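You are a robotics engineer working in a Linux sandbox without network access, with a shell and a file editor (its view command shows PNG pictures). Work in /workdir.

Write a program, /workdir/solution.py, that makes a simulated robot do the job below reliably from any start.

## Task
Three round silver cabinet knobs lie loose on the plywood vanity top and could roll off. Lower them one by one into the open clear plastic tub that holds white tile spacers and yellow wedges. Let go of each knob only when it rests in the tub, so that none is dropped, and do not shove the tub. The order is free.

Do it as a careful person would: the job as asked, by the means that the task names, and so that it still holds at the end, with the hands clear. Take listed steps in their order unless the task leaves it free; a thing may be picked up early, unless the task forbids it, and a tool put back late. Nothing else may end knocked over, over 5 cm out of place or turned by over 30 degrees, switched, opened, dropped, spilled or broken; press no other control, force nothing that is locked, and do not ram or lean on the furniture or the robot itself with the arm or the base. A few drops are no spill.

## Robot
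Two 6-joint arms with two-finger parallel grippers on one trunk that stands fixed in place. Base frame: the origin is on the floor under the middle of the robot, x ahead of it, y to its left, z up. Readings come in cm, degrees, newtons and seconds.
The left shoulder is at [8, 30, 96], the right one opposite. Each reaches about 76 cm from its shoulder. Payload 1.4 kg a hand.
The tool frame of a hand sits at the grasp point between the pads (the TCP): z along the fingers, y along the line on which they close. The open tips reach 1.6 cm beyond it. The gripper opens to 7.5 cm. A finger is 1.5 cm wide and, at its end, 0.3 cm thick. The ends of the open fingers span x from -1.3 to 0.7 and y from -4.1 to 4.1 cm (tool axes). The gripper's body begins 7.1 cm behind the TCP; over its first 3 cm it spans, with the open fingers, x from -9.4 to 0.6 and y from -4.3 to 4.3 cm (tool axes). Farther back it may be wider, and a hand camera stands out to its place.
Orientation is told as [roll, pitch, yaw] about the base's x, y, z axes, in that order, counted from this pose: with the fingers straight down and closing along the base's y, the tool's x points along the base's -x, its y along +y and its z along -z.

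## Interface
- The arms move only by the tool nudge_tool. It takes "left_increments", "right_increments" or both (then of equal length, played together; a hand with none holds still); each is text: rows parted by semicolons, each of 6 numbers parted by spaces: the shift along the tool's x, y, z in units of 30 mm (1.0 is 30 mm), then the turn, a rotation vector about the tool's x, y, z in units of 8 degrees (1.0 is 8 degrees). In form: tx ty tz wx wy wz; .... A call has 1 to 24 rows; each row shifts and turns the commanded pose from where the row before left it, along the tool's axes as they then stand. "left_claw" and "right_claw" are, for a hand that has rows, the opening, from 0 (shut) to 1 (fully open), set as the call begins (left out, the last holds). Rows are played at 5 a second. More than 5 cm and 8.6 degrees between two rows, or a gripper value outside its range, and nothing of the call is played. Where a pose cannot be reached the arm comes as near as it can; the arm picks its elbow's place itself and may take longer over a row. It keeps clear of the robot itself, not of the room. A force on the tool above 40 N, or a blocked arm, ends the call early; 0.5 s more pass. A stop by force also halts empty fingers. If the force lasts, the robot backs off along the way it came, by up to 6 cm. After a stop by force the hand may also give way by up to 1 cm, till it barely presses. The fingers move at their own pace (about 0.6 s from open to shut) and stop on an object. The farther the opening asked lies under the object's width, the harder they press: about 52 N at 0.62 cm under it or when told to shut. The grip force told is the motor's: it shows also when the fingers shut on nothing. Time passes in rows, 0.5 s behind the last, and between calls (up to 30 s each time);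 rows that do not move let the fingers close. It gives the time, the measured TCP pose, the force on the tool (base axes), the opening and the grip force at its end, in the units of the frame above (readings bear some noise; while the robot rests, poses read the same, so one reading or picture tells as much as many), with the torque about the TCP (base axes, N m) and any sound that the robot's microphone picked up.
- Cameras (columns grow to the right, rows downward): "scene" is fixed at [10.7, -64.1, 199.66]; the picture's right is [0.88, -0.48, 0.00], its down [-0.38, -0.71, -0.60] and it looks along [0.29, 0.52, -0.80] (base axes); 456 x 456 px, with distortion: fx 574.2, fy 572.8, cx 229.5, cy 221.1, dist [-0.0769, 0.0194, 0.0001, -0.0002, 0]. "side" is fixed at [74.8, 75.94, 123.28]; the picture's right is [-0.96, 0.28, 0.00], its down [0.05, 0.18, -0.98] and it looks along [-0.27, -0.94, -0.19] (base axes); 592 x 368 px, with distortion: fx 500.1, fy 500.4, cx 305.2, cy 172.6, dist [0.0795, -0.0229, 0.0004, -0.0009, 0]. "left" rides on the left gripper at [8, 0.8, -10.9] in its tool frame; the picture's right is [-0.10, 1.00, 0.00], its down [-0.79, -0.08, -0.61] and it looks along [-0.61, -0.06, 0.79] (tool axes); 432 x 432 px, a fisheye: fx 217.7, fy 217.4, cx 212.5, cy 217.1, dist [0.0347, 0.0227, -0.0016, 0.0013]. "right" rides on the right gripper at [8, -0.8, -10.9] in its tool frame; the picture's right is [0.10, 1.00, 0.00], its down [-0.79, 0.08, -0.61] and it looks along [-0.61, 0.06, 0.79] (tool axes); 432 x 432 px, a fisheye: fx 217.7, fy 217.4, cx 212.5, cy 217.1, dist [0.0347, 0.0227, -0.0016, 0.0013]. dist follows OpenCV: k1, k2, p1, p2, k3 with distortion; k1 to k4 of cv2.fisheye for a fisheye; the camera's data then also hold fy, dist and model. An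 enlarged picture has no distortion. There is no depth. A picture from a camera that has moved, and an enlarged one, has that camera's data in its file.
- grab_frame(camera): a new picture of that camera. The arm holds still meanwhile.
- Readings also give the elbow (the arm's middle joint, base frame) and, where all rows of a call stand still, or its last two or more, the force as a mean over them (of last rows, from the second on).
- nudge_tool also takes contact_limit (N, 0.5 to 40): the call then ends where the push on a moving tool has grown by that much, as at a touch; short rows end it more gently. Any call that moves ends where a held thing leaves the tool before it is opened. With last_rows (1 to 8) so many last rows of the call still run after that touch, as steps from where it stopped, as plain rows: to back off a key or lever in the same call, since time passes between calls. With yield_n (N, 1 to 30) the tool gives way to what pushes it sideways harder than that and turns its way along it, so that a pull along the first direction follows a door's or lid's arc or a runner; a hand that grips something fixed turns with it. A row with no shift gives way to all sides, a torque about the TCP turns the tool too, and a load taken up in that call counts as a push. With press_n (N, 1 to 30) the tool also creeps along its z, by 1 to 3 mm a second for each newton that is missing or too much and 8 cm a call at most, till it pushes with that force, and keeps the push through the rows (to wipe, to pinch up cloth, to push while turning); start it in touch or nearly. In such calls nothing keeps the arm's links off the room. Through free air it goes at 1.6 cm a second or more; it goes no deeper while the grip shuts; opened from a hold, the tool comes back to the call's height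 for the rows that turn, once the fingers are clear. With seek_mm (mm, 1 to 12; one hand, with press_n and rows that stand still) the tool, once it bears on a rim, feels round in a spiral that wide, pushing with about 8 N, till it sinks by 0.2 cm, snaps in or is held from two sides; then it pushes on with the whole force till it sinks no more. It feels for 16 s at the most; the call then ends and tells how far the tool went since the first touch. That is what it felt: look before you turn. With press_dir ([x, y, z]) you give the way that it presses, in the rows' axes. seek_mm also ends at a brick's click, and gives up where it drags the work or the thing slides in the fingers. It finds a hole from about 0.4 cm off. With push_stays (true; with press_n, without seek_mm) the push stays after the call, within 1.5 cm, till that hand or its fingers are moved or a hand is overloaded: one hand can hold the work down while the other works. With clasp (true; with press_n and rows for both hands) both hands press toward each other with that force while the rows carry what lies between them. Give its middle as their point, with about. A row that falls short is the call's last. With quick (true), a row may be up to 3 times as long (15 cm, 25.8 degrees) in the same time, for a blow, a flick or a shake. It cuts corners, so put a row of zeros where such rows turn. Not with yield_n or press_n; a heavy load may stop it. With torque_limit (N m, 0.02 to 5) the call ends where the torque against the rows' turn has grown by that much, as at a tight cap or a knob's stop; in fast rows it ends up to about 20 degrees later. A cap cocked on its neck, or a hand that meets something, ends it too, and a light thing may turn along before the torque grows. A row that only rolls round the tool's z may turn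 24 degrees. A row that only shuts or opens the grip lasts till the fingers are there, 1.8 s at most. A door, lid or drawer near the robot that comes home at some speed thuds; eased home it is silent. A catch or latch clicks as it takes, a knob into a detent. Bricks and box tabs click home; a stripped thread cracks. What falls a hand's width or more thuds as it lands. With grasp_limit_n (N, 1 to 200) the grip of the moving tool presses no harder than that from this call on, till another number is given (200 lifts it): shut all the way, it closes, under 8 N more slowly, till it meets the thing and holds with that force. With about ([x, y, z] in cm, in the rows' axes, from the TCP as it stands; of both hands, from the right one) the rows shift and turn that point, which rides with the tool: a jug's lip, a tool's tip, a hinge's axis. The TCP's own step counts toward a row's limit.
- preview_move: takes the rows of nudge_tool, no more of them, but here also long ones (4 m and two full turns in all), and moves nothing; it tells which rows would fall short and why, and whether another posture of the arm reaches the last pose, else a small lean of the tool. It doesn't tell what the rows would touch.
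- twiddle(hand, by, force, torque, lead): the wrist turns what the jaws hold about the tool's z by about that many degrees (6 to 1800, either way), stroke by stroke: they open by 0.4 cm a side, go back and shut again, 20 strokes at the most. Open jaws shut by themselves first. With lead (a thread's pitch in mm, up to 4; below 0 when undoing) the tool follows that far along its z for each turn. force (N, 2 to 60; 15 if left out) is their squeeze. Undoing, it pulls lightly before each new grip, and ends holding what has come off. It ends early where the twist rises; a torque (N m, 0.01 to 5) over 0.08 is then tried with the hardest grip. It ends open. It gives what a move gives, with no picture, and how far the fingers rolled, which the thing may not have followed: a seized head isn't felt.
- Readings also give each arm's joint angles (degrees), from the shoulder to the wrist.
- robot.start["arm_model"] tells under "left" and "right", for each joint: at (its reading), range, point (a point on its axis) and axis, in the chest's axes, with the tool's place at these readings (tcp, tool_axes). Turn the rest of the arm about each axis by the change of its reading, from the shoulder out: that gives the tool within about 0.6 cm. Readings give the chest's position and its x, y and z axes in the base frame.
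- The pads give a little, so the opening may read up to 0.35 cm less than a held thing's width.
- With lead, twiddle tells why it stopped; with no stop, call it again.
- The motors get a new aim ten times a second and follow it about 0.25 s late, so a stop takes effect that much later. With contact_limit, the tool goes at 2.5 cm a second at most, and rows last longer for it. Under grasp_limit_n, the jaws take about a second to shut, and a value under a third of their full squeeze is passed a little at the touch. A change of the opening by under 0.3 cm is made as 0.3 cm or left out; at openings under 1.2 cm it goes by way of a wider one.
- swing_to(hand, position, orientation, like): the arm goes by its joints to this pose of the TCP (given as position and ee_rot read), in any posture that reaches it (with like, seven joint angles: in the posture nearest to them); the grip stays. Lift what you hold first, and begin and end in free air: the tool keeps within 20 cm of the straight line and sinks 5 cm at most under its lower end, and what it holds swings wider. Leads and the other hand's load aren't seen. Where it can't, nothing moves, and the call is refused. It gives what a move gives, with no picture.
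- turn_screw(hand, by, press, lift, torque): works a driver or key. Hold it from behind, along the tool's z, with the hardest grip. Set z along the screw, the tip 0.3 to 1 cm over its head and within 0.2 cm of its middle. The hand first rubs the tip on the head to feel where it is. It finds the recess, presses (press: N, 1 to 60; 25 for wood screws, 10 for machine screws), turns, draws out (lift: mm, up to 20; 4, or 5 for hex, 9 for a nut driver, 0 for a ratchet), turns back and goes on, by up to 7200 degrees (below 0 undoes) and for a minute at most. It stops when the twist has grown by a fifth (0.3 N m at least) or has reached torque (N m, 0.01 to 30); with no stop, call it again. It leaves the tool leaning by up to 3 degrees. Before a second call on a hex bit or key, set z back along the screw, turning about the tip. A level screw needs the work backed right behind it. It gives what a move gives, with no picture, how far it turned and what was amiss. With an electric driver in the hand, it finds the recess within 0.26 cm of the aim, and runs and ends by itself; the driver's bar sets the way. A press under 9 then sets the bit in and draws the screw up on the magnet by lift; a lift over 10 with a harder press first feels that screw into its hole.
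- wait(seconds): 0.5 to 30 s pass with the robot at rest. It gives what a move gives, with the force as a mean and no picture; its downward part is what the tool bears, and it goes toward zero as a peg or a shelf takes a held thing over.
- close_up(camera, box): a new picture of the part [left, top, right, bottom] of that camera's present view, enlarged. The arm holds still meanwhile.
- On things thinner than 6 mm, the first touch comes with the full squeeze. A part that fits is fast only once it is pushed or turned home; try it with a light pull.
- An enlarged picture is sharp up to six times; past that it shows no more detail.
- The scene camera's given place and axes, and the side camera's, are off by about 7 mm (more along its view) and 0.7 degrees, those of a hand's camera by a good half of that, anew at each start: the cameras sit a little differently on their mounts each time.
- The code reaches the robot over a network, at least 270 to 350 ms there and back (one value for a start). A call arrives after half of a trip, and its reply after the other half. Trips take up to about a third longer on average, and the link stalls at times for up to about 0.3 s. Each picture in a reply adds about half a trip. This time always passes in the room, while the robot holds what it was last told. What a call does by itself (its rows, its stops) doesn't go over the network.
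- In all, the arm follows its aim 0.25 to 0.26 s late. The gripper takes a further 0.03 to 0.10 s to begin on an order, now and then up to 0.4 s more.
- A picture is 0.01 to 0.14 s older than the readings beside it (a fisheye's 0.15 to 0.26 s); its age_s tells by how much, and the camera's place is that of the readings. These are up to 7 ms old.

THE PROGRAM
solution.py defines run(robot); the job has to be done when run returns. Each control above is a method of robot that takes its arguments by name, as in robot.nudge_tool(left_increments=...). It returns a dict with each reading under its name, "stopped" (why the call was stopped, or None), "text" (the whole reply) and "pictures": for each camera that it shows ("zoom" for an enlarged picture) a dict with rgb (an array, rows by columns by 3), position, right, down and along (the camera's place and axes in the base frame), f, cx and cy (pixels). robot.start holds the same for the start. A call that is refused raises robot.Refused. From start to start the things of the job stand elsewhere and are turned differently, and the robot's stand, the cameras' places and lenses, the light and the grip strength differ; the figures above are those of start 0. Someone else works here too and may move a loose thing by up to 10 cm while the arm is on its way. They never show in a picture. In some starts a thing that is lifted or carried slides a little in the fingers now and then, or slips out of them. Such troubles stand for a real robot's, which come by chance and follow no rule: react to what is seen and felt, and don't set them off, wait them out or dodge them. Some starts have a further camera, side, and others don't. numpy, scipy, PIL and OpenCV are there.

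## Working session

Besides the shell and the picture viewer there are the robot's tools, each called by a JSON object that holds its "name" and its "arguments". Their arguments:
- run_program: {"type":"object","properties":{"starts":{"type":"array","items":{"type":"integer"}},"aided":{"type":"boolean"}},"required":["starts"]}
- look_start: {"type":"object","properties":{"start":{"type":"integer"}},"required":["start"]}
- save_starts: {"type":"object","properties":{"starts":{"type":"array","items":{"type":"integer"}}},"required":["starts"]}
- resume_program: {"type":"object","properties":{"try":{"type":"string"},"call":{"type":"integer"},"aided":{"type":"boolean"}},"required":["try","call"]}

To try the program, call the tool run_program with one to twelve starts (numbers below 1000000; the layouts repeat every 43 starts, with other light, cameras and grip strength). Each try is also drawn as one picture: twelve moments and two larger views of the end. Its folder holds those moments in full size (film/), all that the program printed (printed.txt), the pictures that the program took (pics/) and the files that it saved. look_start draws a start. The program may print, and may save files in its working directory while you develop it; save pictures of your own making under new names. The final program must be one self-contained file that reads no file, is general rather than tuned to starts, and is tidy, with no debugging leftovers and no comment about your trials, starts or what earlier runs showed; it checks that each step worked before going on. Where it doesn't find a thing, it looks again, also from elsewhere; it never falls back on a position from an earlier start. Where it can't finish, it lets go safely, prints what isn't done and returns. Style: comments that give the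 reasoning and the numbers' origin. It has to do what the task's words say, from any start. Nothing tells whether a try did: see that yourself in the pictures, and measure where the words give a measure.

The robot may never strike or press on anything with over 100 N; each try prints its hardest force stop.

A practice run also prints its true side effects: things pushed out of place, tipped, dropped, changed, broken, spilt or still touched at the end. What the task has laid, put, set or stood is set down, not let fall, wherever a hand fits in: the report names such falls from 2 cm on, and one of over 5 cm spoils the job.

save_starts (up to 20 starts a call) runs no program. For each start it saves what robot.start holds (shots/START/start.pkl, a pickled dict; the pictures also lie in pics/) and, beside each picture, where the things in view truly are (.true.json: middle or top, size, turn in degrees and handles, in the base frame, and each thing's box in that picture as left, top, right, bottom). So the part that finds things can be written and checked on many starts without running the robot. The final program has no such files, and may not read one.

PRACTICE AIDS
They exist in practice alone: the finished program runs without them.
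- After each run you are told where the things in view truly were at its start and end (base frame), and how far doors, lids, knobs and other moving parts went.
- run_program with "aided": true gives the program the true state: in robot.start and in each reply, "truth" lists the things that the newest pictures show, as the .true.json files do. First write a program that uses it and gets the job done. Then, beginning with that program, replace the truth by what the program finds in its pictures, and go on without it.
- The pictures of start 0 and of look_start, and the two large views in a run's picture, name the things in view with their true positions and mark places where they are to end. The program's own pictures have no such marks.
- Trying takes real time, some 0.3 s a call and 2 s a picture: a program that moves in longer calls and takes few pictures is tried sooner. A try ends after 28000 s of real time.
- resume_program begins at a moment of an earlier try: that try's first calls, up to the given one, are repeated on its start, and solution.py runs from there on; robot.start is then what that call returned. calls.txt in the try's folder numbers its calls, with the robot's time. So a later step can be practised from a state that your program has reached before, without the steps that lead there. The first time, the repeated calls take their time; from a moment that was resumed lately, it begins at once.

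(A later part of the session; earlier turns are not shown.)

```bash
cd /workdir; cat src/e_job.py src/z_dev.py
```

```text
# ---------------------------------------------------------------------------------------- the job

KNOB_MATCH = 0.3  # a knob scores 0.4 to 0.65, the edges of other things up to 0.25
TUB_MATCH = 0.35  # about 0.5 with all wedges in place; less once knobs hide and shift them
TUB_MOVED = 2.5  # shifted wedges and the arm's error don't explain more than this
RIM_GRIP = (2.7, 3.4)  # on a knob's rim the fingers read its width less up to 0.35 cm; on its taper, less
DESCENT = 0.25  # a step of the command when feeling for a support: about 1 N
ROUNDS = 14  # three knobs, a push for each, and room for setbacks


def apart(one, other):
    return np.linalg.norm((one.place(KNOB_MIDDLE) - other.place(KNOB_MIDDLE))[:2])


def on_pads(knob, slack):
    """Whether the rim of a knob, given in the hand's frame, lies on the pads, or within the slack of them."""
    x, y, z = knob.place(KNOB_RIM)
    return max(x, z) < slack and x > z - 1.0 and abs(y) < 0.45


class Job:
    def __init__(self, robot):
        self.scene = Camera(robot, "scene")
        self.arms = [Arm(robot, name) for name in ("left", "right")]
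        self.room = Room()
        self.hidden = []  # the loose knobs that only a hand camera has seen
        self.visits = []  # the knobs that an arm has gone for, where they stood then

    @property
    def missing(self):
        return max(KNOB_COUNT - len(self.room.stowed) - len(self.room.loose), 0)

    def run(self):
        for _ in range(ROUNDS):
            try:
                if self.room.box is None:
                    self.park()
                self.survey()
                arm, knob, push = self.choose()
                if arm is None:
                    break
                self.visits.append(copy.copy(knob))
                if push:
                    self.push(arm, knob, push)
                else:
                    self.pick(arm, knob)
                    self.stow(arm)
            except Setback as setback:
                print(f"Setback: {setback}.")
            finally:
                for arm in self.arms:
                    self.withdraw(arm)
        self.report()

    def report(self):
        print(f"{len(self.room.stowed)} of {KNOB_COUNT} knobs were set down in the tub.")
        for knob in self.room.loose:
            print(f"Not done: a knob is still on the vanity, at x {knob.at[0]:.0f}, y {knob.at[1]:.0f}.")
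        if self.room.tub is None:
            print("Not done: the tub was not found.")
        elif self.missing:
            print("Not done: a knob is neither set down nor on the vanity. If it slipped, it may lie in the tub.")

    # Moving

    def park(self):
        for arm in self.arms:
            measured = arm.find_fingers()
            # The hands start just in front of the vanity's edge and below it, so they rise first.
            for via in (arm.hand.moved(UP * (arm.gate.at - arm.hand.at)), arm.gate, arm.home):
                arm.move(via, step=3)
            if not measured:
                arm.find_fingers()
            note("mount", arm.name, measured, arm.mount.at - arm.told_mount.at)

    def travel(self, arm, goal):
        for via in plan_route(arm, self.room, goal):
            note("via", arm.name, via)
            arm.doubt = max(arm.doubt, min(ARM_DOUBT, arm.doubt + 0.1 * np.linalg.norm(via.at - arm.hand.at)))
            arm.move(via, step=3 if arm.held is None else 2)
            arm.settle(via.at, 0.8)

    def rise(self, arm, height):
        """Straight up, until the fingers and what they hold are so high over the vanity."""
        bottom = arm.hand.at[2] if arm.held is None else min(arm.hand.at[2], lowest_point(arm.hand @ arm.held))
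        if bottom < TOP + height - 0.5:
            goal = arm.above(Pose.stack([arm.hand]), TOP + height - bottom)[0]
            arm.move(goal)
            arm.settle(goal.at, 0.8)

    def get_clear(self, arm):
        in_tub = self.room.inside_tub(arm.hand.at) > -TUB_MOVED and arm.hand.at[2] > TOP + 1
        self.rise(arm, TUB_HEIGHT + RIM_HOVER if in_tub else PICK_HOVER)

    def withdraw(self, arm):
        for _ in range(3):
            try:
                if self.room.box is not None and np.linalg.norm(arm.hand.at - arm.home.at) > 6:
                    self.get_clear(arm)
                    self.travel(arm, arm.home)
                return
            except Setback as setback:
                print(f"Setback: {setback}.")

    # Finding things from afar

    def survey(self):
        """Find the box, the tub and the loose knobs; with the hand cameras what the scene camera lacks."""
        view = self.scene.look()
        rough, _ = find_box(view)
        box, quality = find_box(self.scene.close_up(rough.at + BOX_HEIGHT * UP, 14))
        if self.room.box is None or quality > 0.5:  # 0.7 to 0.9 with the whole lid in sight
            self.room.box = box
        note("box", box, quality)
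        self.find_tub(self.scene, view)
        earlier, self.room.loose = self.room.loose, []
        self.find_knobs(self.scene, view)
        # A knob that the scene camera doesn't show stays on the list until a hand finds it gone.
        self.hidden = [knob for knob in earlier if self.is_new(knob, 4.5)][: self.missing]
        self.room.loose += self.hidden
        for outwards, arm in itertools.product((-25, 10), self.arms):
            if self.room.tub is not None and not self.missing:
                return
            # From high above the front edge, with the fingers out of its way, a hand camera sees all the top.
            self.travel(arm, arm.outstretched(outwards, 36, 28, 40))
            view = arm.look()
            if self.room.tub is None:
                self.find_tub(arm, view)
            self.hidden += self.find_knobs(arm, view)
            self.withdraw(arm)

    def is_new(self, knob, distance):
        return all(apart(knob, other) > distance for other in self.room.loose)

    def find_tub(self, camera, view):
        known = self.room.tub
        guesses = guess_tub(view, known)
        if not guesses:
            return False
        near = camera.close_up(guesses[0].place(TubShape.middle), 11)
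        tub, quality = match_tub(near, guesses, self.room.stowed, tilt=0.7)
        tub = on_vanity(near, tub, TubShape.middle)
        note("tub", camera.name, tub, quality)
        # Knobs shift the loose wedges, so the first sight holds unless the tub has clearly been moved.
        if known is None or apart(tub, known) > TUB_MOVED or (quality > TUB_MATCH and tub.angle_to(known) > 12):
            self.room.tub = tub
        return True

    def find_knobs(self, camera, view):
        """Check knob-like blobs in close-ups until no knob is missing; gives the new ones."""
        found = []
        guesses = [guess for guess in knob_candidates(view) if self.room.inside_tub(guess.at) < -TUB_LIP]
        for guess in guesses[:10]:
            # Even with all knobs in the tub, the likeliest blob is checked.
            if guess is not guesses[0] and not self.missing:
                break
            near = camera.close_up(guess.place(KNOB_MIDDLE), 7)
            if camera is self.scene:
                knob, quality = match_knob(near, attitudes(guess), 1.2)
                knob = on_vanity(near, knob, KNOB_MIDDLE)
            else:  # the hand's slant is in doubt, so the knob's size tells the range better
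                knob, quality = match_knob(near, attitudes(guess), 1.2, (0.88, 1.0, 1.12))
                knob = resting(knob)
            note("candidate", camera.name, knob, quality)
            new = self.is_new(knob, 2.5 if camera is self.scene else 5)
            if quality > KNOB_MATCH and new and self.room.inside_tub(knob.at) < 0:
                self.room.loose.append(knob)
                found.append(knob)
        return found

    # Deciding

    def ways(self):
        """For each loose knob: the arms and pushes that may serve, with their ratings of the spots."""
        model = Pose.standing(0, 0)
        held = grip_pose(model, aimed(0, PICK_TILT)).inverse() @ model
        drops = {arm: plan_drops(arm, self.room, held, SPOTS).score for arm in self.arms}

        def rating(score, taker):
            # Near a knob the hand knows the box and the tub only through the scene camera: 0.4 cm less well.
            return np.minimum(score - 0.4, drops[taker]) + 0.1 * (score - ROOMY)

        for knob in self.room.loose:
            ways = [(arm, None, rating(plan_pick(arm, self.room, knob).score, arm)) for arm in self.arms]
            if max(way[2].max() for way in ways) < 0.6:
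                for arm, taker in itertools.permutations(self.arms):
                    push = plan_push(arm, taker, self.room, knob)
                    ways.append((arm, push, rating(push.score, taker) - 0.2))
            note("ways", knob, [(way[0].name, way[1] and way[1].strokes, round(float(way[2].max()), 2)) for way in ways])
            if any(np.isfinite(way[2].max()) for way in ways):
                yield knob, ways

    def choose(self):
        """The next arm and knob, and the push if that knob first has to be brought into reach."""
        tasks = list(self.ways()) if self.room.tub is not None and self.room.loose else []
        if not tasks:
            return None, None, None
        tasks = tasks[:KNOB_COUNT]
        spots = allot([np.max([way[2] for way in ways], axis=0) for _, ways in tasks])
        choices = []
        for (knob, ways), spot in zip(tasks, spots):
            arm, push, _ = max(ways, key=lambda way: (way[2][spot], way[2].max()))
            # A knob that gave trouble waits, and far spots come first, so that no hand reaches over a knob.
            tries = sum(apart(knob, visit) < 2 for visit in self.visits)
            reach = np.linalg.norm(self.room.tub.place(SPOTS[spot]) - arm.linkage.base)
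            note("task", knob, arm.name, push and push.strokes, SPOTS[spot], tries, reach)
            choices.append(((-tries, push is not None, reach), (arm, knob, push)))
        return max(choices, key=lambda choice: choice[0])[1]

    # Taking a knob

    def match_near(self, arm, knob, reach):
        view = arm.close_up(knob.place(KNOB_MIDDLE), 2.2 + reach)
        seen, quality = match_knob(view, [knob], reach, 1 + np.linspace(-0.12, 0.12, 5))
        note("sight", arm.name, seen, quality, arm.hand)
        if quality < KNOB_MATCH:
            self.room.loose.remove(knob)
            raise Setback("the knob is not where it was")
        return seen

    def sight_knob(self, arm, knob, reach):
        """Look at a knob on the vanity, and correct its pose and the hand's height and slant."""
        found = arm.learn(self.match_near(arm, knob, reach))
        knob.at, knob.axes = found.at, found.axes

    def align_with_scene(self, arm, knob):
        """Find the hand's error by a knob that the scene camera has placed: the box and tub share it."""
        seen = self.match_near(arm, knob, arm.doubt + 1)
        nearest = min(self.room.loose, key=lambda other: apart(other, seen))
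        if apart(nearest, seen) > 2 and sum(apart(knob, visit) < 1 for visit in self.visits) == 1:
            # So great an error may as well be a knob that has been moved since.
            if match_knob(self.scene.close_up(nearest.place(KNOB_MIDDLE), 7), [nearest], 0.5)[1] < KNOB_MATCH:
                raise Setback("the knob may have been moved")
        arm.learn(seen, nearest)
        note("learnt", arm.offset, np.degrees(Rotation.from_matrix(arm.twist).as_rotvec()))
        for other in self.arms:
            if other.doubt == SCENE_DOUBT:
                other.offset, other.doubt = arm.offset * [1, 1, 0], 2.5

    def approach(self, arm, knob, axes=None):
        """Bring the open fingers down on either side of the knob."""
        arm.open(PICK_OPENING)
        for attempt in range(3):
            plan = plan_pick(arm, self.room, knob, axes)
            note("pick", arm.name, plan.hand, plan.score)
            if not np.isfinite(plan.score):
                raise Setback("the knob is out of this arm's reach after all")
            if attempt and np.linalg.norm(plan.hover.at - arm.hand.at) < 3 and plan.hover.angle_to(arm.hand) < 10:
                break
            self.travel(arm, plan.hover)
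            if attempt == 0 and knob not in self.hidden:
                self.align_with_scene(arm, knob)
            self.sight_knob(arm, knob, arm.doubt + 2.5)
        # At half the height the tips are still above the knob, and its place is seen to a millimetre.
        self.hover_over(arm, knob, grip_pose(knob, plan.hand.axes).towards(plan.hover, 0.5))
        self.straddle(arm, knob, plan.hand.axes)

    def hover_over(self, arm, knob, goal):
        arm.move(goal)
        arm.settle(np.r_[goal.at[:2], arm.hand.at[2]], 0.25)
        self.sight_knob(arm, knob, 1.2)

    def straddle(self, arm, knob, axes):
        """Set the fingertips down beside the knob. They don't slide on the vanity, so they aim from above it."""
        for _ in range(3):
            self.hover_over(arm, knob, grip_pose(knob, axes).moved(1.2 * UP))
            goal = grip_pose(knob, axes)
            arm.move(goal)
            arm.settle(goal.at, 0.22)
            self.sight_knob(arm, knob, 1.0)
            note("rim", arm.hand.local(knob.place(KNOB_RIM)), arm.hand.at - grip_pose(knob, axes).at, arm.lead)
            if on_pads(arm.hand.inverse() @ knob, 0.08):
                return
        raise Setback("the fingers did not get round the knob")

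    def push(self, arm, knob, push):
        self.approach(arm, knob, push.axes)
        for stroke in range(push.strokes):
            if stroke:
                self.straddle(arm, knob, push.axes)
            goal = arm.hand.at + (STROKE + (PICK_OPENING - KNOB_WIDTH) / 2) * push.way
            arm.shift(goal - arm.hand.at)
            arm.settle(goal, 0.5)
            knob.at = knob.at + STROKE * push.way
            self.sight_knob(arm, knob, 1.5)
        arm.move(grip_pose(knob, push.axes))

    def sight_held(self, arm):
        """Measure how the knob sits in the fingers; it may have slid."""
        knob = arm.hand @ arm.held
        axis = np.radians(arm.hand.axes[:, 1])
        guesses = [knob.turned_about(knob.place(KNOB_RIM), spun(angle * axis)) for angle in (0, -15, 15)]
        seen, quality = match_knob(arm.close_up(knob.place(KNOB_MIDDLE), 3.2), guesses, 0.8, (0.95, 1.0, 1.05))
        held = arm.hand.inverse() @ seen
        note("held", held.place(KNOB_RIM), np.degrees(np.arccos(seen.axes[:, 2] @ knob.axes[:, 2])), quality, arm.width)
        # The fingers hide part of the outline, so less of a match will do if it lies midway between them.
        if quality > 0.8 * KNOB_MATCH and abs(held.place(KNOB_RIM)[1]) < 0.3:
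            arm.held = held

    def pick(self, arm, knob):
        self.approach(arm, knob)
        for force in (SOFT_GRIP, FIRM_GRIP):
            arm.shut(force)
            note("shut", arm.width)
            if not RIM_GRIP[0] < arm.width < RIM_GRIP[1]:
                arm.open(PICK_OPENING)
                raise Setback("the fingers missed the knob's rim")
        arm.held = arm.hand.inverse() @ knob
        self.room.loose.remove(knob)
        self.rise(arm, 1.5)
        self.sight_held(arm)
        if arm.width < RIM_GRIP[0] or not on_pads(arm.held, 0.25):
            self.set_back(arm)
            raise Setback("the grip was too poor to carry the knob")

    # Setting it down

    def descend(self, arm, goal, floor):
        """Step down towards the goal until the arm stalls; tells whether the knob is at the floor's height.

        The force readings are too coarse to feel a touch, but the soft joints show it."""
        heights = [arm.hand.at[2]]
        for _ in range(25):
            gap = lowest_point(arm.hand @ arm.held) - floor
            note("lower", arm.hand.at - goal, arm.lead, gap)
            # Friction alone holds the arm up for a centimetre of command, so a high stall has to last longer.
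            steps = 4 if gap < 0.1 else 7
            if len(heights) > steps and heights[-1 - steps] - heights[-1] < 0.25 * steps * DESCENT:
                # Most of the push is taken back, or the fingers would spring down as they open.
                arm.shift((steps - 1) * DESCENT * UP)
                return gap < 0.8
            if gap < -2:  # deeper than the spacers give
                break
            # Once the knob may touch, a sideways correction would only drag the wedges.
            aside = 0.5 * limited((goal - arm.hand.at)[:2], 0.5) * (gap > 0.4)
            arm.shift(np.r_[aside, -DESCENT])
            heights.append(arm.hand.at[2])
        return False

    def set_back(self, arm):
        """Put the held knob down on the vanity, straight below."""
        self.descend(arm, arm.hand.at, TOP)
        arm.open(PICK_OPENING)

    def sight_tub(self, arm):
        """Correct the hand's pose by the wedges, if they are seen well where they are expected."""
        seen, quality = match_tub(arm.look(), [self.room.tub], self.room.stowed, tilt=3)
        note("tub sight", seen, quality, self.room.tub, arm.hand)
        if quality < TUB_MATCH or apart(seen, self.room.tub) > TUB_MOVED:
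            return False
        arm.doubt = TUB_MOVED
        self.room.tub = arm.learn(seen, self.room.tub)
        note("learnt", arm.offset, np.degrees(Rotation.from_matrix(arm.twist).as_rotvec()))
        return True

    def tub_stayed(self):
        guesses = guess_tub(self.scene.look(), self.room.tub)
        note("stayed", guesses[:1] and guesses[0])
        return bool(guesses) and apart(guesses[0], self.room.tub) < TUB_MOVED

    def choose_spot(self, arm, barred):
        rating = plan_drops(arm, self.room, arm.held, SPOTS).score
        for spot in barred:
            rating = rating - 0.5 * crowding(SPOTS, spot)
        others = [np.max([way[2] for way in ways], axis=0) for _, ways in self.ways()]
        if not np.isfinite(rating.max()):
            raise Setback("no spot in the tub is in reach")
        return SPOTS[allot([rating] + others[: KNOB_COUNT - 1])[0]]

    def plan_drop(self, arm, spot):
        """The best way to set the held knob down at the spot or next to it, and the height of its support."""
        near = SPOTS[np.linalg.norm((SPOTS - spot)[:, :2], axis=1) < 1.1]
        plans = plan_drops(arm, self.room, arm.held, near)
        best = np.argmax(plans.score - 0.2 * np.linalg.norm(near - spot, axis=1))
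        note("drop", near[best], plans.hand[best], plans.hover[best], plans.score[best])
        if not np.isfinite(plans.score[best]):
            raise Setback("the spot in the tub is out of reach after all")
        return plans.hand[best], plans.hover[best], TOP + near[best][2]

    def lower_into_tub(self, arm, spot, tub_checked):
        _, hover, _ = self.plan_drop(arm, spot)
        # Right above the tub the camera looks past the wedges, so the hand first looks from short of it.
        lookouts = Pose.stack([hover.moved(-back * unit(hover.axes[:, 2] * [1, 1, 0])) for back in (8, 6, 4)])
        usable = arm.reaches(lookouts) & (self.room.clearance(arm, lookouts, hand_balls(arm.width, arm.held)) > 2)
        self.travel(arm, lookouts[usable][0] if usable.any() else hover)
        if not (self.sight_tub(arm) or tub_checked or self.tub_stayed()):
            raise Setback("the tub is not seen where it was")
        self.sight_held(arm)
        for attempt in range(3):
            goal, hover, floor = self.plan_drop(arm, spot)
            if attempt and np.linalg.norm(hover.at - arm.hand.at) < 1.5 and hover.angle_to(arm.hand) < 12:
                break
            self.travel(arm, hover)
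            self.sight_tub(arm)
        for share in (0.9, 0.6, 0.35):
            arm.move(goal.towards(hover, share), step=0.7)
            arm.settle(np.r_[goal.at[:2], arm.hand.at[2]], 0.25)
            if share < 0.9:
                self.sight_tub(arm)
        self.sight_held(arm)
        gap = lowest_point(Pose(arm.hand.at, goal.axes) @ arm.held) - floor
        arm.move(Pose(np.r_[goal.at[:2], arm.hand.at[2] - max(gap - 1.0, 0)], goal.axes), step=0.5)
        if not self.descend(arm, goal.at, floor):
            raise Setback("the knob did not come to rest on the wedges")

    def stow(self, arm):
        origin, barred = arm.above(Pose.stack([arm.hand]), 3)[0], []
        for _ in range(4):
            try:
                barred.append(self.choose_spot(arm, barred))
                self.lower_into_tub(arm, barred[-1], tub_checked=len(barred) > 1)
                break
            except Setback as setback:
                if arm.held is None:
                    raise
                print(f"Setback: {setback}.")
            # Back where the knob came from, the arm is out of the cameras' way.
            self.get_clear(arm)
            self.travel(arm, origin)
            tub = self.room.tub
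            if not self.find_tub(self.scene, self.scene.look()):
                self.find_tub(arm, arm.look())
            if self.room.tub is not tub:
                barred = []
        else:
            self.set_back(arm)
            raise Setback("the knob had to be set back on the vanity")
        knob = arm.hand @ arm.held
        arm.open(RELEASE_OPENING)
        self.room.stowed.append(self.room.tub.inverse() @ knob)
        self.get_clear(arm)
        self.sight_stowed(arm, knob)
        note("look", self.scene.close_up(self.room.tub.at, 11) and 0)

    def sight_stowed(self, arm, knob):
        """See where the knob just released has settled, so that the next ones keep off it."""
        level = UP * (lowest_point(knob) - TOP)
        guesses = [guess.moved(level) for guess in attitudes(knob)]
        seen, quality = match_knob(arm.close_up(knob.place(KNOB_MIDDLE), 4), guesses, 1.2, (0.95, 1.0, 1.05))
        note("stowed", knob, seen, quality)
        if quality > KNOB_MATCH and apart(seen, knob) < 2.5:
            self.room.stowed[-1] = self.room.tub.inverse() @ seen


def run(robot):
    Job(robot).run()


import pickle as _pickle, traceback as _tb, time as _time, builtins as _bi
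np.set_printoptions(precision=2, suppress=True, linewidth=200)
_LOG = []
_TXT = open("notes.txt", "w")
def _say(*a): _bi.print(*a, file=_TXT, flush=True)
def print(*a): _say(">>", *a); _bi.print(*a)
def _fmt(a):
    if isinstance(a, Pose):
        z = a.axes[:, 2]
        if z[2] > 0.9: return "<%s yaw%.0f ax%s>" % (a.at, bearing(a.axes[:, 0]), np.degrees(z[:2]).round(1))
        return "<%s h%.0f t%.1f>" % (a.at, bearing(z), math.degrees(math.acos(np.clip(-z[2], -1, 1))))
    if isinstance(a, (float, np.floating)): return "%.2f" % a
    return str(a)
def note(*args):
    _LOG.append(("note", args[0], [(a.at.copy(), a.axes.copy()) if isinstance(a, Pose) else a for a in args[1:]]))
    _say("   ", *map(_fmt, args))
class _Spy:
    def __init__(self, robot):
        self._r, self.start, self.Refused, self.n = robot, robot.start, robot.Refused, 0
        _LOG.append(("start", {}, robot.start))
    def __getattr__(self, name):
        def call(**kw):
            r = getattr(self._r, name)(**kw); self.n += 1
            _LOG.append((name, kw, r))
            if r.get("pictures") and "truth" in r:
                _say("#%d" % self.n, kw.get("camera"), [(t["name"][:3], t["centre"], t.get("tilt") if "knob" in t["name"] else t.get("yaw")) for t in r["truth"] if "knob" in t["name"] or "tub" in t["name"]])
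            elif r.get("pictures"): _say("#%d" % self.n, kw.get("camera"))
            odd = [l for l in r["text"].split("\n") if not l.startswith(("left_", "right_", "chest", "clock", "left joints allow", "right joints allow")) and l.strip()]
            if name == "nudge_tool" and (odd or r.get("stopped")): _say("#%d" % self.n, "TEXT", r.get("clock"), r.get("stopped"), odd)
            return r
        return call
_run = run
def run(robot):
    try: _run(_Spy(robot))
    except Exception: print("CRASH", _tb.format_exc())
    finally: _pickle.dump(_LOG, open("log.pkl", "wb"))
```

```bash
cd /workdir; cat dev/ed.py dev/pl.sh dev/sp.py dev/replay.py dev/dist.py dev/t8.py; ls runs/015_start2 runs/015_start2/film
```

```text
def sub(p,old,new):
    p='/workdir/src/'+p; s=open(p).read(); assert s.count(old)==1,(p,old,s.count(old)); open(p,'w').write(s.replace(old,new))
def between(p,a,b,new):
    p='/workdir/src/'+p; s=open(p).read(); assert s.count(a)==1,(a,s.count(a)); i=s.index(a); j=s.index(b,i) if b else len(s); open(p,'w').write(s[:i]+new+s[j:])
A,B,C,D,E='a_head.py','b_vision.py','c_arm.py','d_plan.py','e_job.py'
#!/bin/sh
# compact log: truth only when it changes; no candidates unless asked
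python - "$@" <<'P'
import sys,re,glob
d=sorted(glob.glob('/workdir/runs/*'+sys.argv[1]))[-1]; skip=sys.argv[2].split(',') if len(sys.argv)>2 else ['candidate','option']
last=set(); n=''
for l in open(d+'/notes.txt'):
    l=l.rstrip()
    m=re.match(r'#(\d+) (scene|left|right|None)(.*)',l)
    if m:
        n=m.group(1); items=re.findall(r"\('(...)', \[(.*?)\], (.*?)\)",m.group(3)); new=[i for i in items if i not in last]
        last|=set(items)
        if new: print('  TRUE',' '.join('%s[%s]%s'%i for i in new))
        continue
    if 'TEXT' in l and ' None ["' in l and 'out of reach' not in l and 'sound' not in l and l.count('"')<=2 and "joints allow" in l and l.rstrip().endswith(']"]'): continue
    w=l.split()
    if w and w[0] in skip: continue
    print(n,re.sub(r' +',' ',l)[:210])
P
from lib import *
import sys
def calls(run):
    d=sorted(glob.glob('/workdir/runs/*'+run))[-1]
    return [e for e in pickle.load(open(d+'/log.pkl','rb')) if e[0]!='note']
if __name__=='__main__':
    ims=[]; run=None
    for a in sys.argv[2:]:
        if 'start' in a: L=calls(a); run=a; continue
        for p in L[int(a)][2]['pictures'].values():
            im=cv2.resize(np.ascontiguousarray(p['rgb']),(480,480)); cv2.putText(im,run+' #'+a,(5,20),0,0.6,(0,255,0),2); ims.append(im)
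    save('a.png',tile(ims,int(sys.argv[1])))
"""replay(run, upto, sol=None): run a solution against the logged replies; returns (module, job, frames) when call upto+1 is asked or hook fires"""
import pickle, glob, types, sys, os, numpy as np
np.set_printoptions(precision=2, suppress=True, linewidth=200)
class Stop(BaseException): pass
def load(path):
    src=open(path).read()
    src=src[:src.index('import pickle as _pickle')] if 'import pickle as _pickle' in src else src
    m=types.ModuleType('sol'); m.note=lambda *a:None; exec(compile(src,path,'exec'),m.__dict__); return m
def rundir(run): return sorted(glob.glob('/workdir/runs/*'+run))[-1]
def calls(run): return [e for e in pickle.load(open(rundir(run)+'/log.pkl','rb')) if e[0]!='note']
class Mock:
    class Refused(Exception): pass
    def __init__(s,L,upto): s.L,s.n,s.upto,s.start=L,0,upto,L[0][2]
    def __getattr__(s,name):
        def call(**kw):
            if s.n>=s.upto or s.n+1>=len(s.L): raise Stop
            s.n+=1; assert s.L[s.n][0]==name,(s.n,name,s.L[s.n][0]); return s.L[s.n][2]
        return call
def replay(run,upto,sol=None,patch=None):
    m=load(sol or rundir(run)+'/solution.py'); r=Mock(calls(run),upto); job=m.Job(r)
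    job.withdraw_=job.withdraw
    if patch: patch(m,job,r)
    try: job.run()
    except Stop: pass
    return m,job,r
from replay import *
import re
from scipy.optimize import linear_sum_assignment as lsa
for run in sys.argv[1:]:
    L=calls(run); first={}; last={}
    for e in L:
        T=e[2].get('truth') or []
        for n in ('levelling wedge','clear plastic tub','screw box','orange rag'):
            ts=[t for t in T if t['name']==n]
            if ts and len(ts)>=len(first.get(n,[])):
                if len(ts)>len(first.get(n,[])): first[n]=ts
                last[n]=ts
    out=[]
    for n in first:
        a=np.array([t['centre'] for t in first[n]]); b=np.array([t['centre'] for t in last[n]]); D=np.linalg.norm(a[:,None]-b,axis=-1); i,j=lsa(D)
        out.append(n.split()[-1]+' '+' '.join('%.1f/%d/%d'%(D[p,q],(last[n][q]['yaw']-first[n][p]['yaw']+180)%360-180,last[n][q].get('tilt',0)) for p,q in zip(i,j)))
    print(run,' | '.join(out))
import glob
for _f in ('a_head','b_vision','c_arm','d_plan','e_job'): exec(compile(open(f'/workdir/src/{_f}.py').read(),_f,'exec'))
from common import *
import p0,time,types,sys
np.set_printoptions(precision=2,suppress=True,linewidth=200)
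def desc(h): z=h.axes[:,2]; return '%s h%.0f t%.0f'%(h.at,bearing(z),math.degrees(math.acos(-z[2])))
def note(*a):
    if VERB: print('     ',*[x.at[:2] if isinstance(x,Pose) else x for x in a])
VERB=False
def setup(s):
    d,W=p0.world(s); job=Job(types.SimpleNamespace(start=d)); room=job.room
    room.tub=Pose.standing(*W['tub'],W['yaw']); room.box=Pose.standing(*W['jar'],-88); room.loose=[Pose(k,np.eye(3)) for k in W['knobs']]
    for a in job.arms: a.reading=a.command=a.home
    return job
if __name__=='__main__':
  for s in map(int,sys.argv[1:]):
    job=setup(s); room=job.room; print('start',s,room.tub.at[:2]); t0=time.time()
    for _ in range(6):
        arm,knob,push=job.choose()
        if arm is None: break
        if push: print('   push',arm.name,knob.at[:2],push.way,push.strokes,'%.2f'%push.score); knob.at=knob.at+push.way*STROKE*push.strokes; continue
        p=plan_pick(arm,room,knob); arm.reading=arm.home; arm.width=4.6; r=plan_route(arm,room,p.hover); room.loose.remove(knob); arm.held=p.hand.inverse()@knob
        spot=job.choose_spot(arm,[]); q=plan_drops(arm,room,arm.held,spot[None]); h=q.hand[0]
        c=room.clearance(arm,h.line_to(q.hover[0],0.5,3),hand_balls(3.8,arm.held)).min(); bare=copy.copy(room); bare.stowed=[]; c2=bare.clearance(arm,h.line_to(q.hover[0],0.5,3),hand_balls(3.8,arm.held)).min()
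        arm.reading=p.hand.moved(1.5*UP); arm.width=2.9; r2=plan_route(arm,room,q.hover[0]); arm.reading=q.hover[0]; arm.held=None; r3=plan_route(arm,room,arm.home)
        print('  ',arm.name,desc(p.hand).replace(' 89.6 ',''),'%.2f'%p.score,len(r),'| spot',spot[:2],'h%.0f t%.0f'%(bearing(h.axes[:,2]),math.degrees(math.acos(-h.axes[2,2]))),'%.2f clear %.2f wall %.2f'%(q.score[0],c,c2),len(r2),len(r3))
        room.stowed.append(Pose(spot,np.eye(3))); arm.held=None; arm.reading=arm.home
    print('   left over',len(room.loose),'%.0f s'%(time.time()-t0))
runs/015_start2:
calls.txt
film
film.png
log.pkl
notes.txt
pics
printed.txt
solution.py

runs/015_start2/film:
00_0s.png
01_15s.png
02_39s.png
03_56s.png
04_76s.png
05_92s.png
06_116s.png
07_138s.png
08_165s.png
09_193s.png
10_236s.png
11_261s.png
```

```bash
cd /workdir/dev; sed -i "s/last\[n\]\[q\]\['yaw'\]-first\[n\]\[p\]\['yaw'\]/last[n][q].get('yaw',0)-first[n][p].get('yaw',0)/" dist.py; python dist.py 010_start1 010_start4 015_start2 015_start6 015_start13 015_start19; ./pl.sh 015_start2 candidate,via,ways,task,mount | head -150
```

```text
010_start1 tub 0.0/0/0 | box 0.0/0/0 | rag 0.0/0/0 | wedge 0.1/-2/0 0.5/-12/0 0.1/0/0 1.1/-1/4 0.0/0/0
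010_start4 tub 0.0/0/0 | box 0.0/0/0 | rag 0.0/0/0 | wedge 0.0/0/0 0.2/0/0 0.0/0/0 0.3/1/0 0.2/-2/4
015_start2 tub 0.0/-1/0 | box 0.0/0/0 | wedge 2.0/-2/21 0.9/6/0 1.1/-5/7 0.4/6/0 0.6/-6/0 | rag 0.0/0/0
015_start6 tub 0.0/0/0 | box 0.0/0/0 | rag 0.0/0/0 | wedge 0.0/0/0 0.0/0/0 0.0/0/17 0.0/0/0 0.0/0/0
015_start13 tub 0.0/0/0 | box 0.4/2/0 | wedge 0.2/0/0 0.0/0/0 0.0/0/0 0.0/0/0 0.0/0/0 | rag 0.0/0/0
015_start19 tub 0.0/0/0 | box 0.0/0/0 | wedge 0.1/-1/0 0.3/3/0 0.2/-5/0 0.2/2/0 0.0/0/0
  TRUE cab[58.4, 26.0, 90.8]0 cle[61.2, 5.4, 93.5]14.0 cab[47.2, -10.0, 90.8]0 cab[49.2, 7.1, 90.8]0
10  box <[ 48. -19. 89.6] yaw95 ax[0. 0.]> 0.88
11  tub scene <[60.01 5.99 89.6 ] yaw14 ax[0. 0.]> 0.38
14  pick left <[48.32 7.54 89.6 ] h10 t42.5> 2.24
18  sight left <[49.55 6.51 89.81] yaw0 ax[-1.1 2.4]> 0.52 <[48.31 7.6 96.04] h9 t43.1>
18  learnt [-1.09 0.83 -0.16] [-1.49 0.52 1.39]
19  sight left <[48.28 7.53 89.65] yaw0 ax[-0.4 0.8]> 0.57 <[47.23 8.43 95.88] h12 t42.6>
19  pick left <[48.22 7.59 89.6 ] h10 t42.5> 2.27
21  sight left <[48.23 7.58 89.64] yaw0 ax[-0.3 0.4]> 0.49 <[48.26 7.61 93.29] h10 t43.2>
23  sight left <[48.21 7.56 89.6 ] yaw0 ax[-0.2 0. ]> 0.49 <[48.27 7.53 91.38] h9 t43.1>
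26  sight left <[48.3 7.57 89.58] yaw0 ax[-0.5 -0. ]> 0.48 <[48.21 7.56 89.76] h9 t43.0>
26  rim [-0.21 -0. -0.1 ] [-0.06 -0. 0.18] [-0.18 -0. -0.7 ]
26  shut 2.84
26  shut 2.81
  TRUE cab[49.3, 7.1, 92.4]1
31  held [-0.21 -0.01 -0.13] 0.73 0.29 2.81
31  drop [-0.75 -1.5 3.04] <[59.7 4.27 93.07] h-74 t55.0> <[ 59.7 4.27 100.83] h-74 t65.0> 1.11
  TRUE cab[58.7, 11.5, 101.7]21
35  tub sight <[60.97 5.65 89.39] yaw14 ax[-2.2 -1.5]> 0.33 <[60.01 5.99 89.6 ] yaw14 ax[0. 0.]> <[ 57.61 12.04 100.9 ] h-73 t64.3>
36  stayed <[61.25 3.5 89.6 ] yaw0 ax[0. 0.]>
36 >> Setback: the tub is not seen where it was.
  TRUE cab[49.3, 7.3, 94.9]3
40  tub scene <[59.99 5.91 89.6 ] yaw15 ax[0. 0.]> 0.29
40  drop [2.25 0.75 3.18] <[61.97 7.28 93.01] h16 t46.0> <[ 61.97 7.28 100.63] h16 t56.0> 2.14
  TRUE cab[55.1, 4.7, 102.0]13
43  tub sight <[60.29 5.78 89.33] yaw14 ax[2.2 1.1]> 0.43 <[60.01 5.99 89.6 ] yaw14 ax[0. 0.]> <[ 54.29 5.16 101.09] h16 t55.6>
43  learnt [-1.73 0.86 -0.15] [-2.44 -0.53 2.45]
44  held [-0.21 -0.03 -0.12] 0.38 0.28 2.81
44  drop [2.25 0.75 3.18] <[62. 7.3 93.09] h16 t49.0> <[ 62. 7.3 100.71] h16 t59.0> 2.10
  TRUE cab[63.2, 6.4, 101.7]14
46  tub sight <[59.99 6.23 89.69] yaw15 ax[-0.1 -0.5]> 0.44 <[60.01 5.99 89.6 ] yaw14 ax[0. 0.]> <[ 61.94 7.32 100.97] h16 t59.2>
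46  learnt [-1.7 0.69 -0.25] [-2.25 -0.36 2.13]
46  drop [2.25 0.75 3.18] <[61.98 7.33 93.09] h16 t49.0> <[ 61.98 7.33 100.71] h16 t59.0> 2.10
  TRUE cab[63.3, 6.6, 98.6]11
49  tub sight <[59.96 5.97 89.6 ] yaw15 ax[ 0. -0.1]> 0.49 <[60.01 5.99 89.6 ] yaw15 ax[0. 0.]> <[62. 7.33 97.76] h16 t55.2>
49  learnt [-1.65 0.73 -0.25] [-2.19 -0.35 2.05]
  TRUE cab[63.3, 6.6, 97.0]8
51  tub sight <[59.98 5.96 89.56] yaw15 ax[-0.1 0. ]> 0.47 <[60.01 5.99 89.6 ] yaw15 ax[0. 0.]> <[62.01 7.28 96.09] h16 t53.0>
51  learnt [-1.62 0.75 -0.22] [-2.21 -0.31 2.07]
52  held [-0.2 -0.01 -0.13] 0.29 0.25 2.81
52  lower [ 0.07 -0.02 1.33] [-0.01 -0.04 -0.33] 1.32
52  lower [-0.08 0.09 0.51] [ 0.11 -0.13 0.24] 0.52
52  lower [-0.11 0.08 0.15] [ 0.17 -0.17 0.35] 0.16
52  lower [ 0.14 -0.05 -0.02] [-0.07 -0.04 0.26] -0.01
52  lower [ 0.18 -0.05 -0.05] [-0.11 -0.03 0.05] -0.05
52  lower [ 0.31 -0.11 -0.03] [-0.24 0.02 -0.23] -0.04
52  lower [ 0.37 -0.13 -0.05] [-0.3 0.04 -0.45] -0.07
  TRUE cle[61.2, 5.4, 93.5]13.0 cab[64.6, 6.6, 91.5]13
63  stowed <[62.16 7.33 93.48] yaw7 ax[-6.1 -2.4]> <[62.52 5.9 95.38] h39 t69.8> 0.08
64  look 0
68  box <[ 48. -19. 89.6] yaw95 ax[0. 0.]> 0.88
69  tub scene <[60.13 4.49 89.6 ] yaw92 ax[0. 0.]> 0.18
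71  pick left <[46.49 -9.21 89.6 ] h-82 t42.5> 1.84
75  sight left <[ 45.67 -10.08 89.92] yaw0 ax[-2.5 2.1]> 0.56 <[46.95 -9. 95.36] h-80 t44.8>
75  learnt [-0.6 1.43 -0.55] [-1.05 1.66 0.86]
76  sight left <[46.5 -9.16 89.63] yaw0 ax[-0.8 0.5]> 0.55 <[47.97 -8.32 95.03] h-82 t42.8>
76  pick left <[46.43 -9.09 89.6 ] h-82 t42.5> 1.97
78  sight left <[46.38 -9.13 89.64] yaw0 ax[-0.2 0.4]> 0.51 <[46.25 -9.06 91.89] h-82 t41.5>
80  sight left <[46.41 -9.1 89.62] yaw-0 ax[-0.1 0.3]> 0.41 <[46.37 -9.09 90.81] h-82 t41.4>
83  sight left <[46.48 -9.11 89.59] yaw-0 ax[-0.2 0.1]> 0.43 <[46.46 -9.07 89.77] h-82 t41.4>
83  rim [-0.17 0.01 -0.13] [-0.01 0.01 0.19] [-0.29 -0.1 0.73]
83  shut 2.90
83  shut 2.87
  TRUE cab[47.1, -9.9, 92.4]0
87  held [-0.2 -0.03 -0.12] 0.49 0.31 2.87
87  drop [-1.5 0. 2.71] <[58.59 5.62 92.59] h-74 t46.0> <[ 58.59 5.62 100.68] h-74 t58.5> 0.58
  TRUE cab[56.9, 12.4, 102.4]17
90  tub sight <[60.79 7.28 89.05] yaw18 ax[-0.2 -1. ]> 0.31 <[60.01 5.99 89.6 ] yaw15 ax[0. 0.]> <[ 56.43 13.56 101.11] h-73 t57.5>
  TRUE cab[57.0, 12.4, 102.4]17
91  stayed <[61.5 6. 89.6] yaw0 ax[0. 0.]>
92  held [-0.2 -0.02 -0.08] 0.63 0.36 2.87
92  drop [-1.5 0. 2.71] <[58.57 5.65 92.61] h-74 t46.0> <[ 58.57 5.65 100.7 ] h-74 t58.5> 0.58
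  TRUE cab[59.3, 5.1, 101.3]17
94  tub sight <[60.61 6.46 89.09] yaw18 ax[-0.4 0.8]> 0.22 <[60.01 5.99 89.6 ] yaw15 ax[0. 0.]> <[ 58.74 5.95 100.21] h-74 t58.0>
94  drop [-1.5 0. 2.71] <[58.57 5.65 92.61] h-74 t46.0> <[ 58.57 5.65 100.7 ] h-74 t58.5> 0.58
  TRUE cab[59.2, 4.8, 98.7]12
97  tub sight <[60.63 6.47 89.19] yaw19 ax[-0.7 0.2]> 0.20 <[60.01 5.99 89.6 ] yaw15 ax[0. 0.]> <[58.64 5.71 97.55] h-74 t53.3>
  TRUE cab[59.1, 4.8, 96.3]9
99  tub sight <[61.05 6.5 89.27] yaw16 ax[1.5 0.7]> 0.25 <[60.01 5.99 89.6 ] yaw15 ax[0. 0.]> <[58.58 5.65 95.14] h-74 t50.0>
100  held [-0.16 -0.03 -0.13] 0.15 0.29 2.87
100  lower [-0.05 -0.11 1.19] [-0.08 -0.27 0.11] 1.21
100  lower [-0.15 -0.06 -0.08] [ 0.04 -0.27 1.13] -0.05
100  lower [-0.06 -0.02 -0.3 ] [-0.05 -0.31 1.1 ] -0.27
100  lower [-0.11 -0.04 -0.43] [ 0. -0.29 0.97] -0.40
100  lower [-0.05 -0.06 -0.49] [-0.06 -0.27 0.79] -0.47
100  lower [ 0.02 -0.08 -0.56] [-0.13 -0.24 0.61] -0.54
100  lower [ 0.07 -0.13 -0.5 ] [-0.17 -0.2 0.3 ] -0.48
  TRUE cab[58.0, 5.2, 92.2]49
111  stowed <[58.68 5.49 93.54] yaw8 ax[-2.3 3.8]> <[58.87 5.52 93.27] yaw-0 ax[-1.2 -0.6]> 0.11
112  look 0
117  box <[ 48. -19. 89.6] yaw95 ax[0. 0.]> 0.88
118  tub scene <[61.92 5.63 89.6 ] yaw4 ax[0. 0.]> 0.13
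119  pick left <[57.18 26.16 89.6 ] h-4 t40.0> 2.50
122  sight left <[57.73 27.13 89.28] yaw0 ax[1.2 0.8]> 0.57 <[56.95 26.52 95.82] h-3 t39.9>
122  learnt [-1.19 0.38 -0.34] [-0.98 1.96 0.72]
123  sight left <[57.34 26.15 89.55] yaw0 ax[0.3 0.2]> 0.57 <[56.37 25.47 96.12] h-3 t40.8>
123  pick left <[57.29 26.18 89.6 ] h-4 t40.0> 2.50
129  sight left <[57.38 26.46 89.65] yaw0 ax[-0. 0.3]> 0.53 <[57.3 26.24 93.39] h-4 t39.7>
131  sight left <[57.37 26.48 89.57] yaw0 ax[0.1 0.3]> 0.42 <[57.45 26.42 91.99] h-4 t40.5>
134  sight left <[57.83 26.35 89.45] yaw0 ax[-1.2 -0.1]> 0.44 <[57.31 26.54 89.73] h-4 t40.8>
134  rim [-0.47 -0.15 0.25] [-0.44 0.18 0.29] [-0.2 -0.1 -0.84]
139  sight left <[57.53 26.23 89.71] yaw0 ax[-0.3 -0.1]> 0.45 <[57.74 26.34 90.62] h-4 t40.3>
144  sight left <[57.5 26.18 89.64] yaw0 ax[ 0.1 -0.3]> 0.44 <[57.51 26.29 89.81] h-4 t40.7>
144  rim [-0.15 -0.11 -0.17] [0.08 0.1 0.17] [-0.37 -0.34 -0.8 ]
144  shut 2.94
144  shut 2.90
  TRUE cab[58.2, 26.0, 92.4]1
149  held [-0.13 -0.01 -0.19] 0.50 0.38 2.90
149  drop [ 0.75 -3. 2.96] <[61.52 3.28 92.76] h-24 t40.0> <[ 61.52 3.28 100.6 ] h-24 t47.5> 0.87
  TRUE cab[55.1, 7.0, 101.5]6
153  tub sight <[60.35 5.03 89.49] yaw13 ax[-1.1 0.6]> 0.20 <[60.01 5.99 89.6 ] yaw15 ax[0. 0.]> <[ 54.22 6.73 100.63] h-24 t47.2>
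  TRUE cab[55.0, 7.0, 101.5]6
154  stayed <[60.75 7. 89.6 ] yaw30 ax[0. 0.]>
  TRUE cab[55.0, 6.9, 101.4]6
155  held [-0.01 0.01 -0.29] 0.97 0.37 2.87
155  drop [ 0.75 -3. 2.96] <[61.69 3.17 92.8 ] h-24 t43.0> <[ 61.69 3.17 100.63] h-24 t48.0> 0.70
  TRUE cab[62.4, 3.4, 101.3]6
157  tub sight <[60.73 5.74 90.82] yaw20 ax[1.8 3.8]> 0.22 <[60.01 5.99 89.6 ] yaw15 ax[0. 0.]> <[ 61.73 3.39 100.67] h-24 t47.6>
157  drop [ 0.75 -3. 2.96] <[61.69 3.17 92.8 ] h-24 t43.0> <[ 61.69 3.17 100.63] h-24 t48.0> 0.70
  TRUE cab[62.5, 3.4, 100.1]5
160  tub sight <[60.55 5.66 90.12] yaw20 ax[1.8 3.7]> 0.22 <[60.01 5.99 89.6 ] yaw15 ax[0. 0.]> <[61.81 3.16 99.4 ] h-24 t46.1>
  TRUE cab[62.4, 3.4, 94.9]2
162  tub sight <[60.13 5.54 89.95] yaw17 ax[1.4 1.9]> 0.29 <[60.01 5.99 89.6 ] yaw15 ax[0. 0.]> <[61.54 3.25 94.18] h-23 t43.0>
163  held [ 0.03 0.01 -0.33] 0.49 0.38 2.87
163  lower [ 0.35 -0.19 3.25] [-0.32 -0.13 -0.9 ] 3.24
163  lower [-0.21 0.1 0.66] [ 0.06 -0.33 1.44] 0.69
163  lower [-0.18 0.08 0.69] [ 0.13 -0.36 1.17] 0.71
163  lower [-0.04 -0.03 0.87] [ 0.08 -0.28 0.73] 0.90
163  lower [ 0.06 -0.07 0.41] [-0.01 -0.23 0.94] 0.44
163  lower [ 0.11 -0.05 0.17] [-0.08 -0.21 0.93] 0.20
163  lower [ 0.12 -0.07 0.16] [-0.1 -0.2 0.7] 0.18
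163  lower [ 0.3 -0.14 0.13] [-0.27 -0.12 0.47] 0.15
163  lower [ 0.32 -0.12 0.11] [-0.29 -0.15 0.24] 0.13
163  lower [ 0.39 -0.15 0.15] [-0.36 -0.11 -0.05] 0.16
163  lower [ 0.39 -0.16 0.09] [-0.36 -0.1 -0.24] 0.10
  TRUE cab[62.7, 3.3, 93.7]1 cab[57.8, 5.4, 92.2]58 cab[64.6, 6.6, 91.5]12
178  stowed <[61.58 3.15 93.4 ] yaw-20 ax[-0.4 1.6]> <[61.35 3.29 92.85] yaw-0 ax[1.4 0.8]> 0.59
179  look 0
183  box <[ 48. -19. 89.6] yaw95 ax[0. 0.]> 0.88
184  tub scene <[61.47 4.59 89.6 ] yaw96 ax[0. 0.]> 0.11
185 >> 3 of 3 knobs were set down in the tub.
```

```bash
cd /workdir/dev; python sp.py 3 015_start2 51 52 63 64 100 111 112 179 178 && ls ../v/a.png; sed -n 50,66p ../runs/015_start2/calls.txt | cut -c1-260
```

```text
../v/a.png
50 78.3 s nudge_tool
51 78.6 s grab_frame
52 79.1 s close_up
53 81.1 s nudge_tool
54 82.1 s nudge_tool
55 83.1 s nudge_tool
56 84.1 s nudge_tool
57 85.1 s nudge_tool
58 86.1 s nudge_tool
59 87.1 s nudge_tool
60 88.4 s nudge_tool
61 89.8 s nudge_tool
62 92.2 s nudge_tool
63 92.5 s close_up
64 93.7 s close_up
65 95.2 s nudge_tool
66 100.1 s nudge_tool
```

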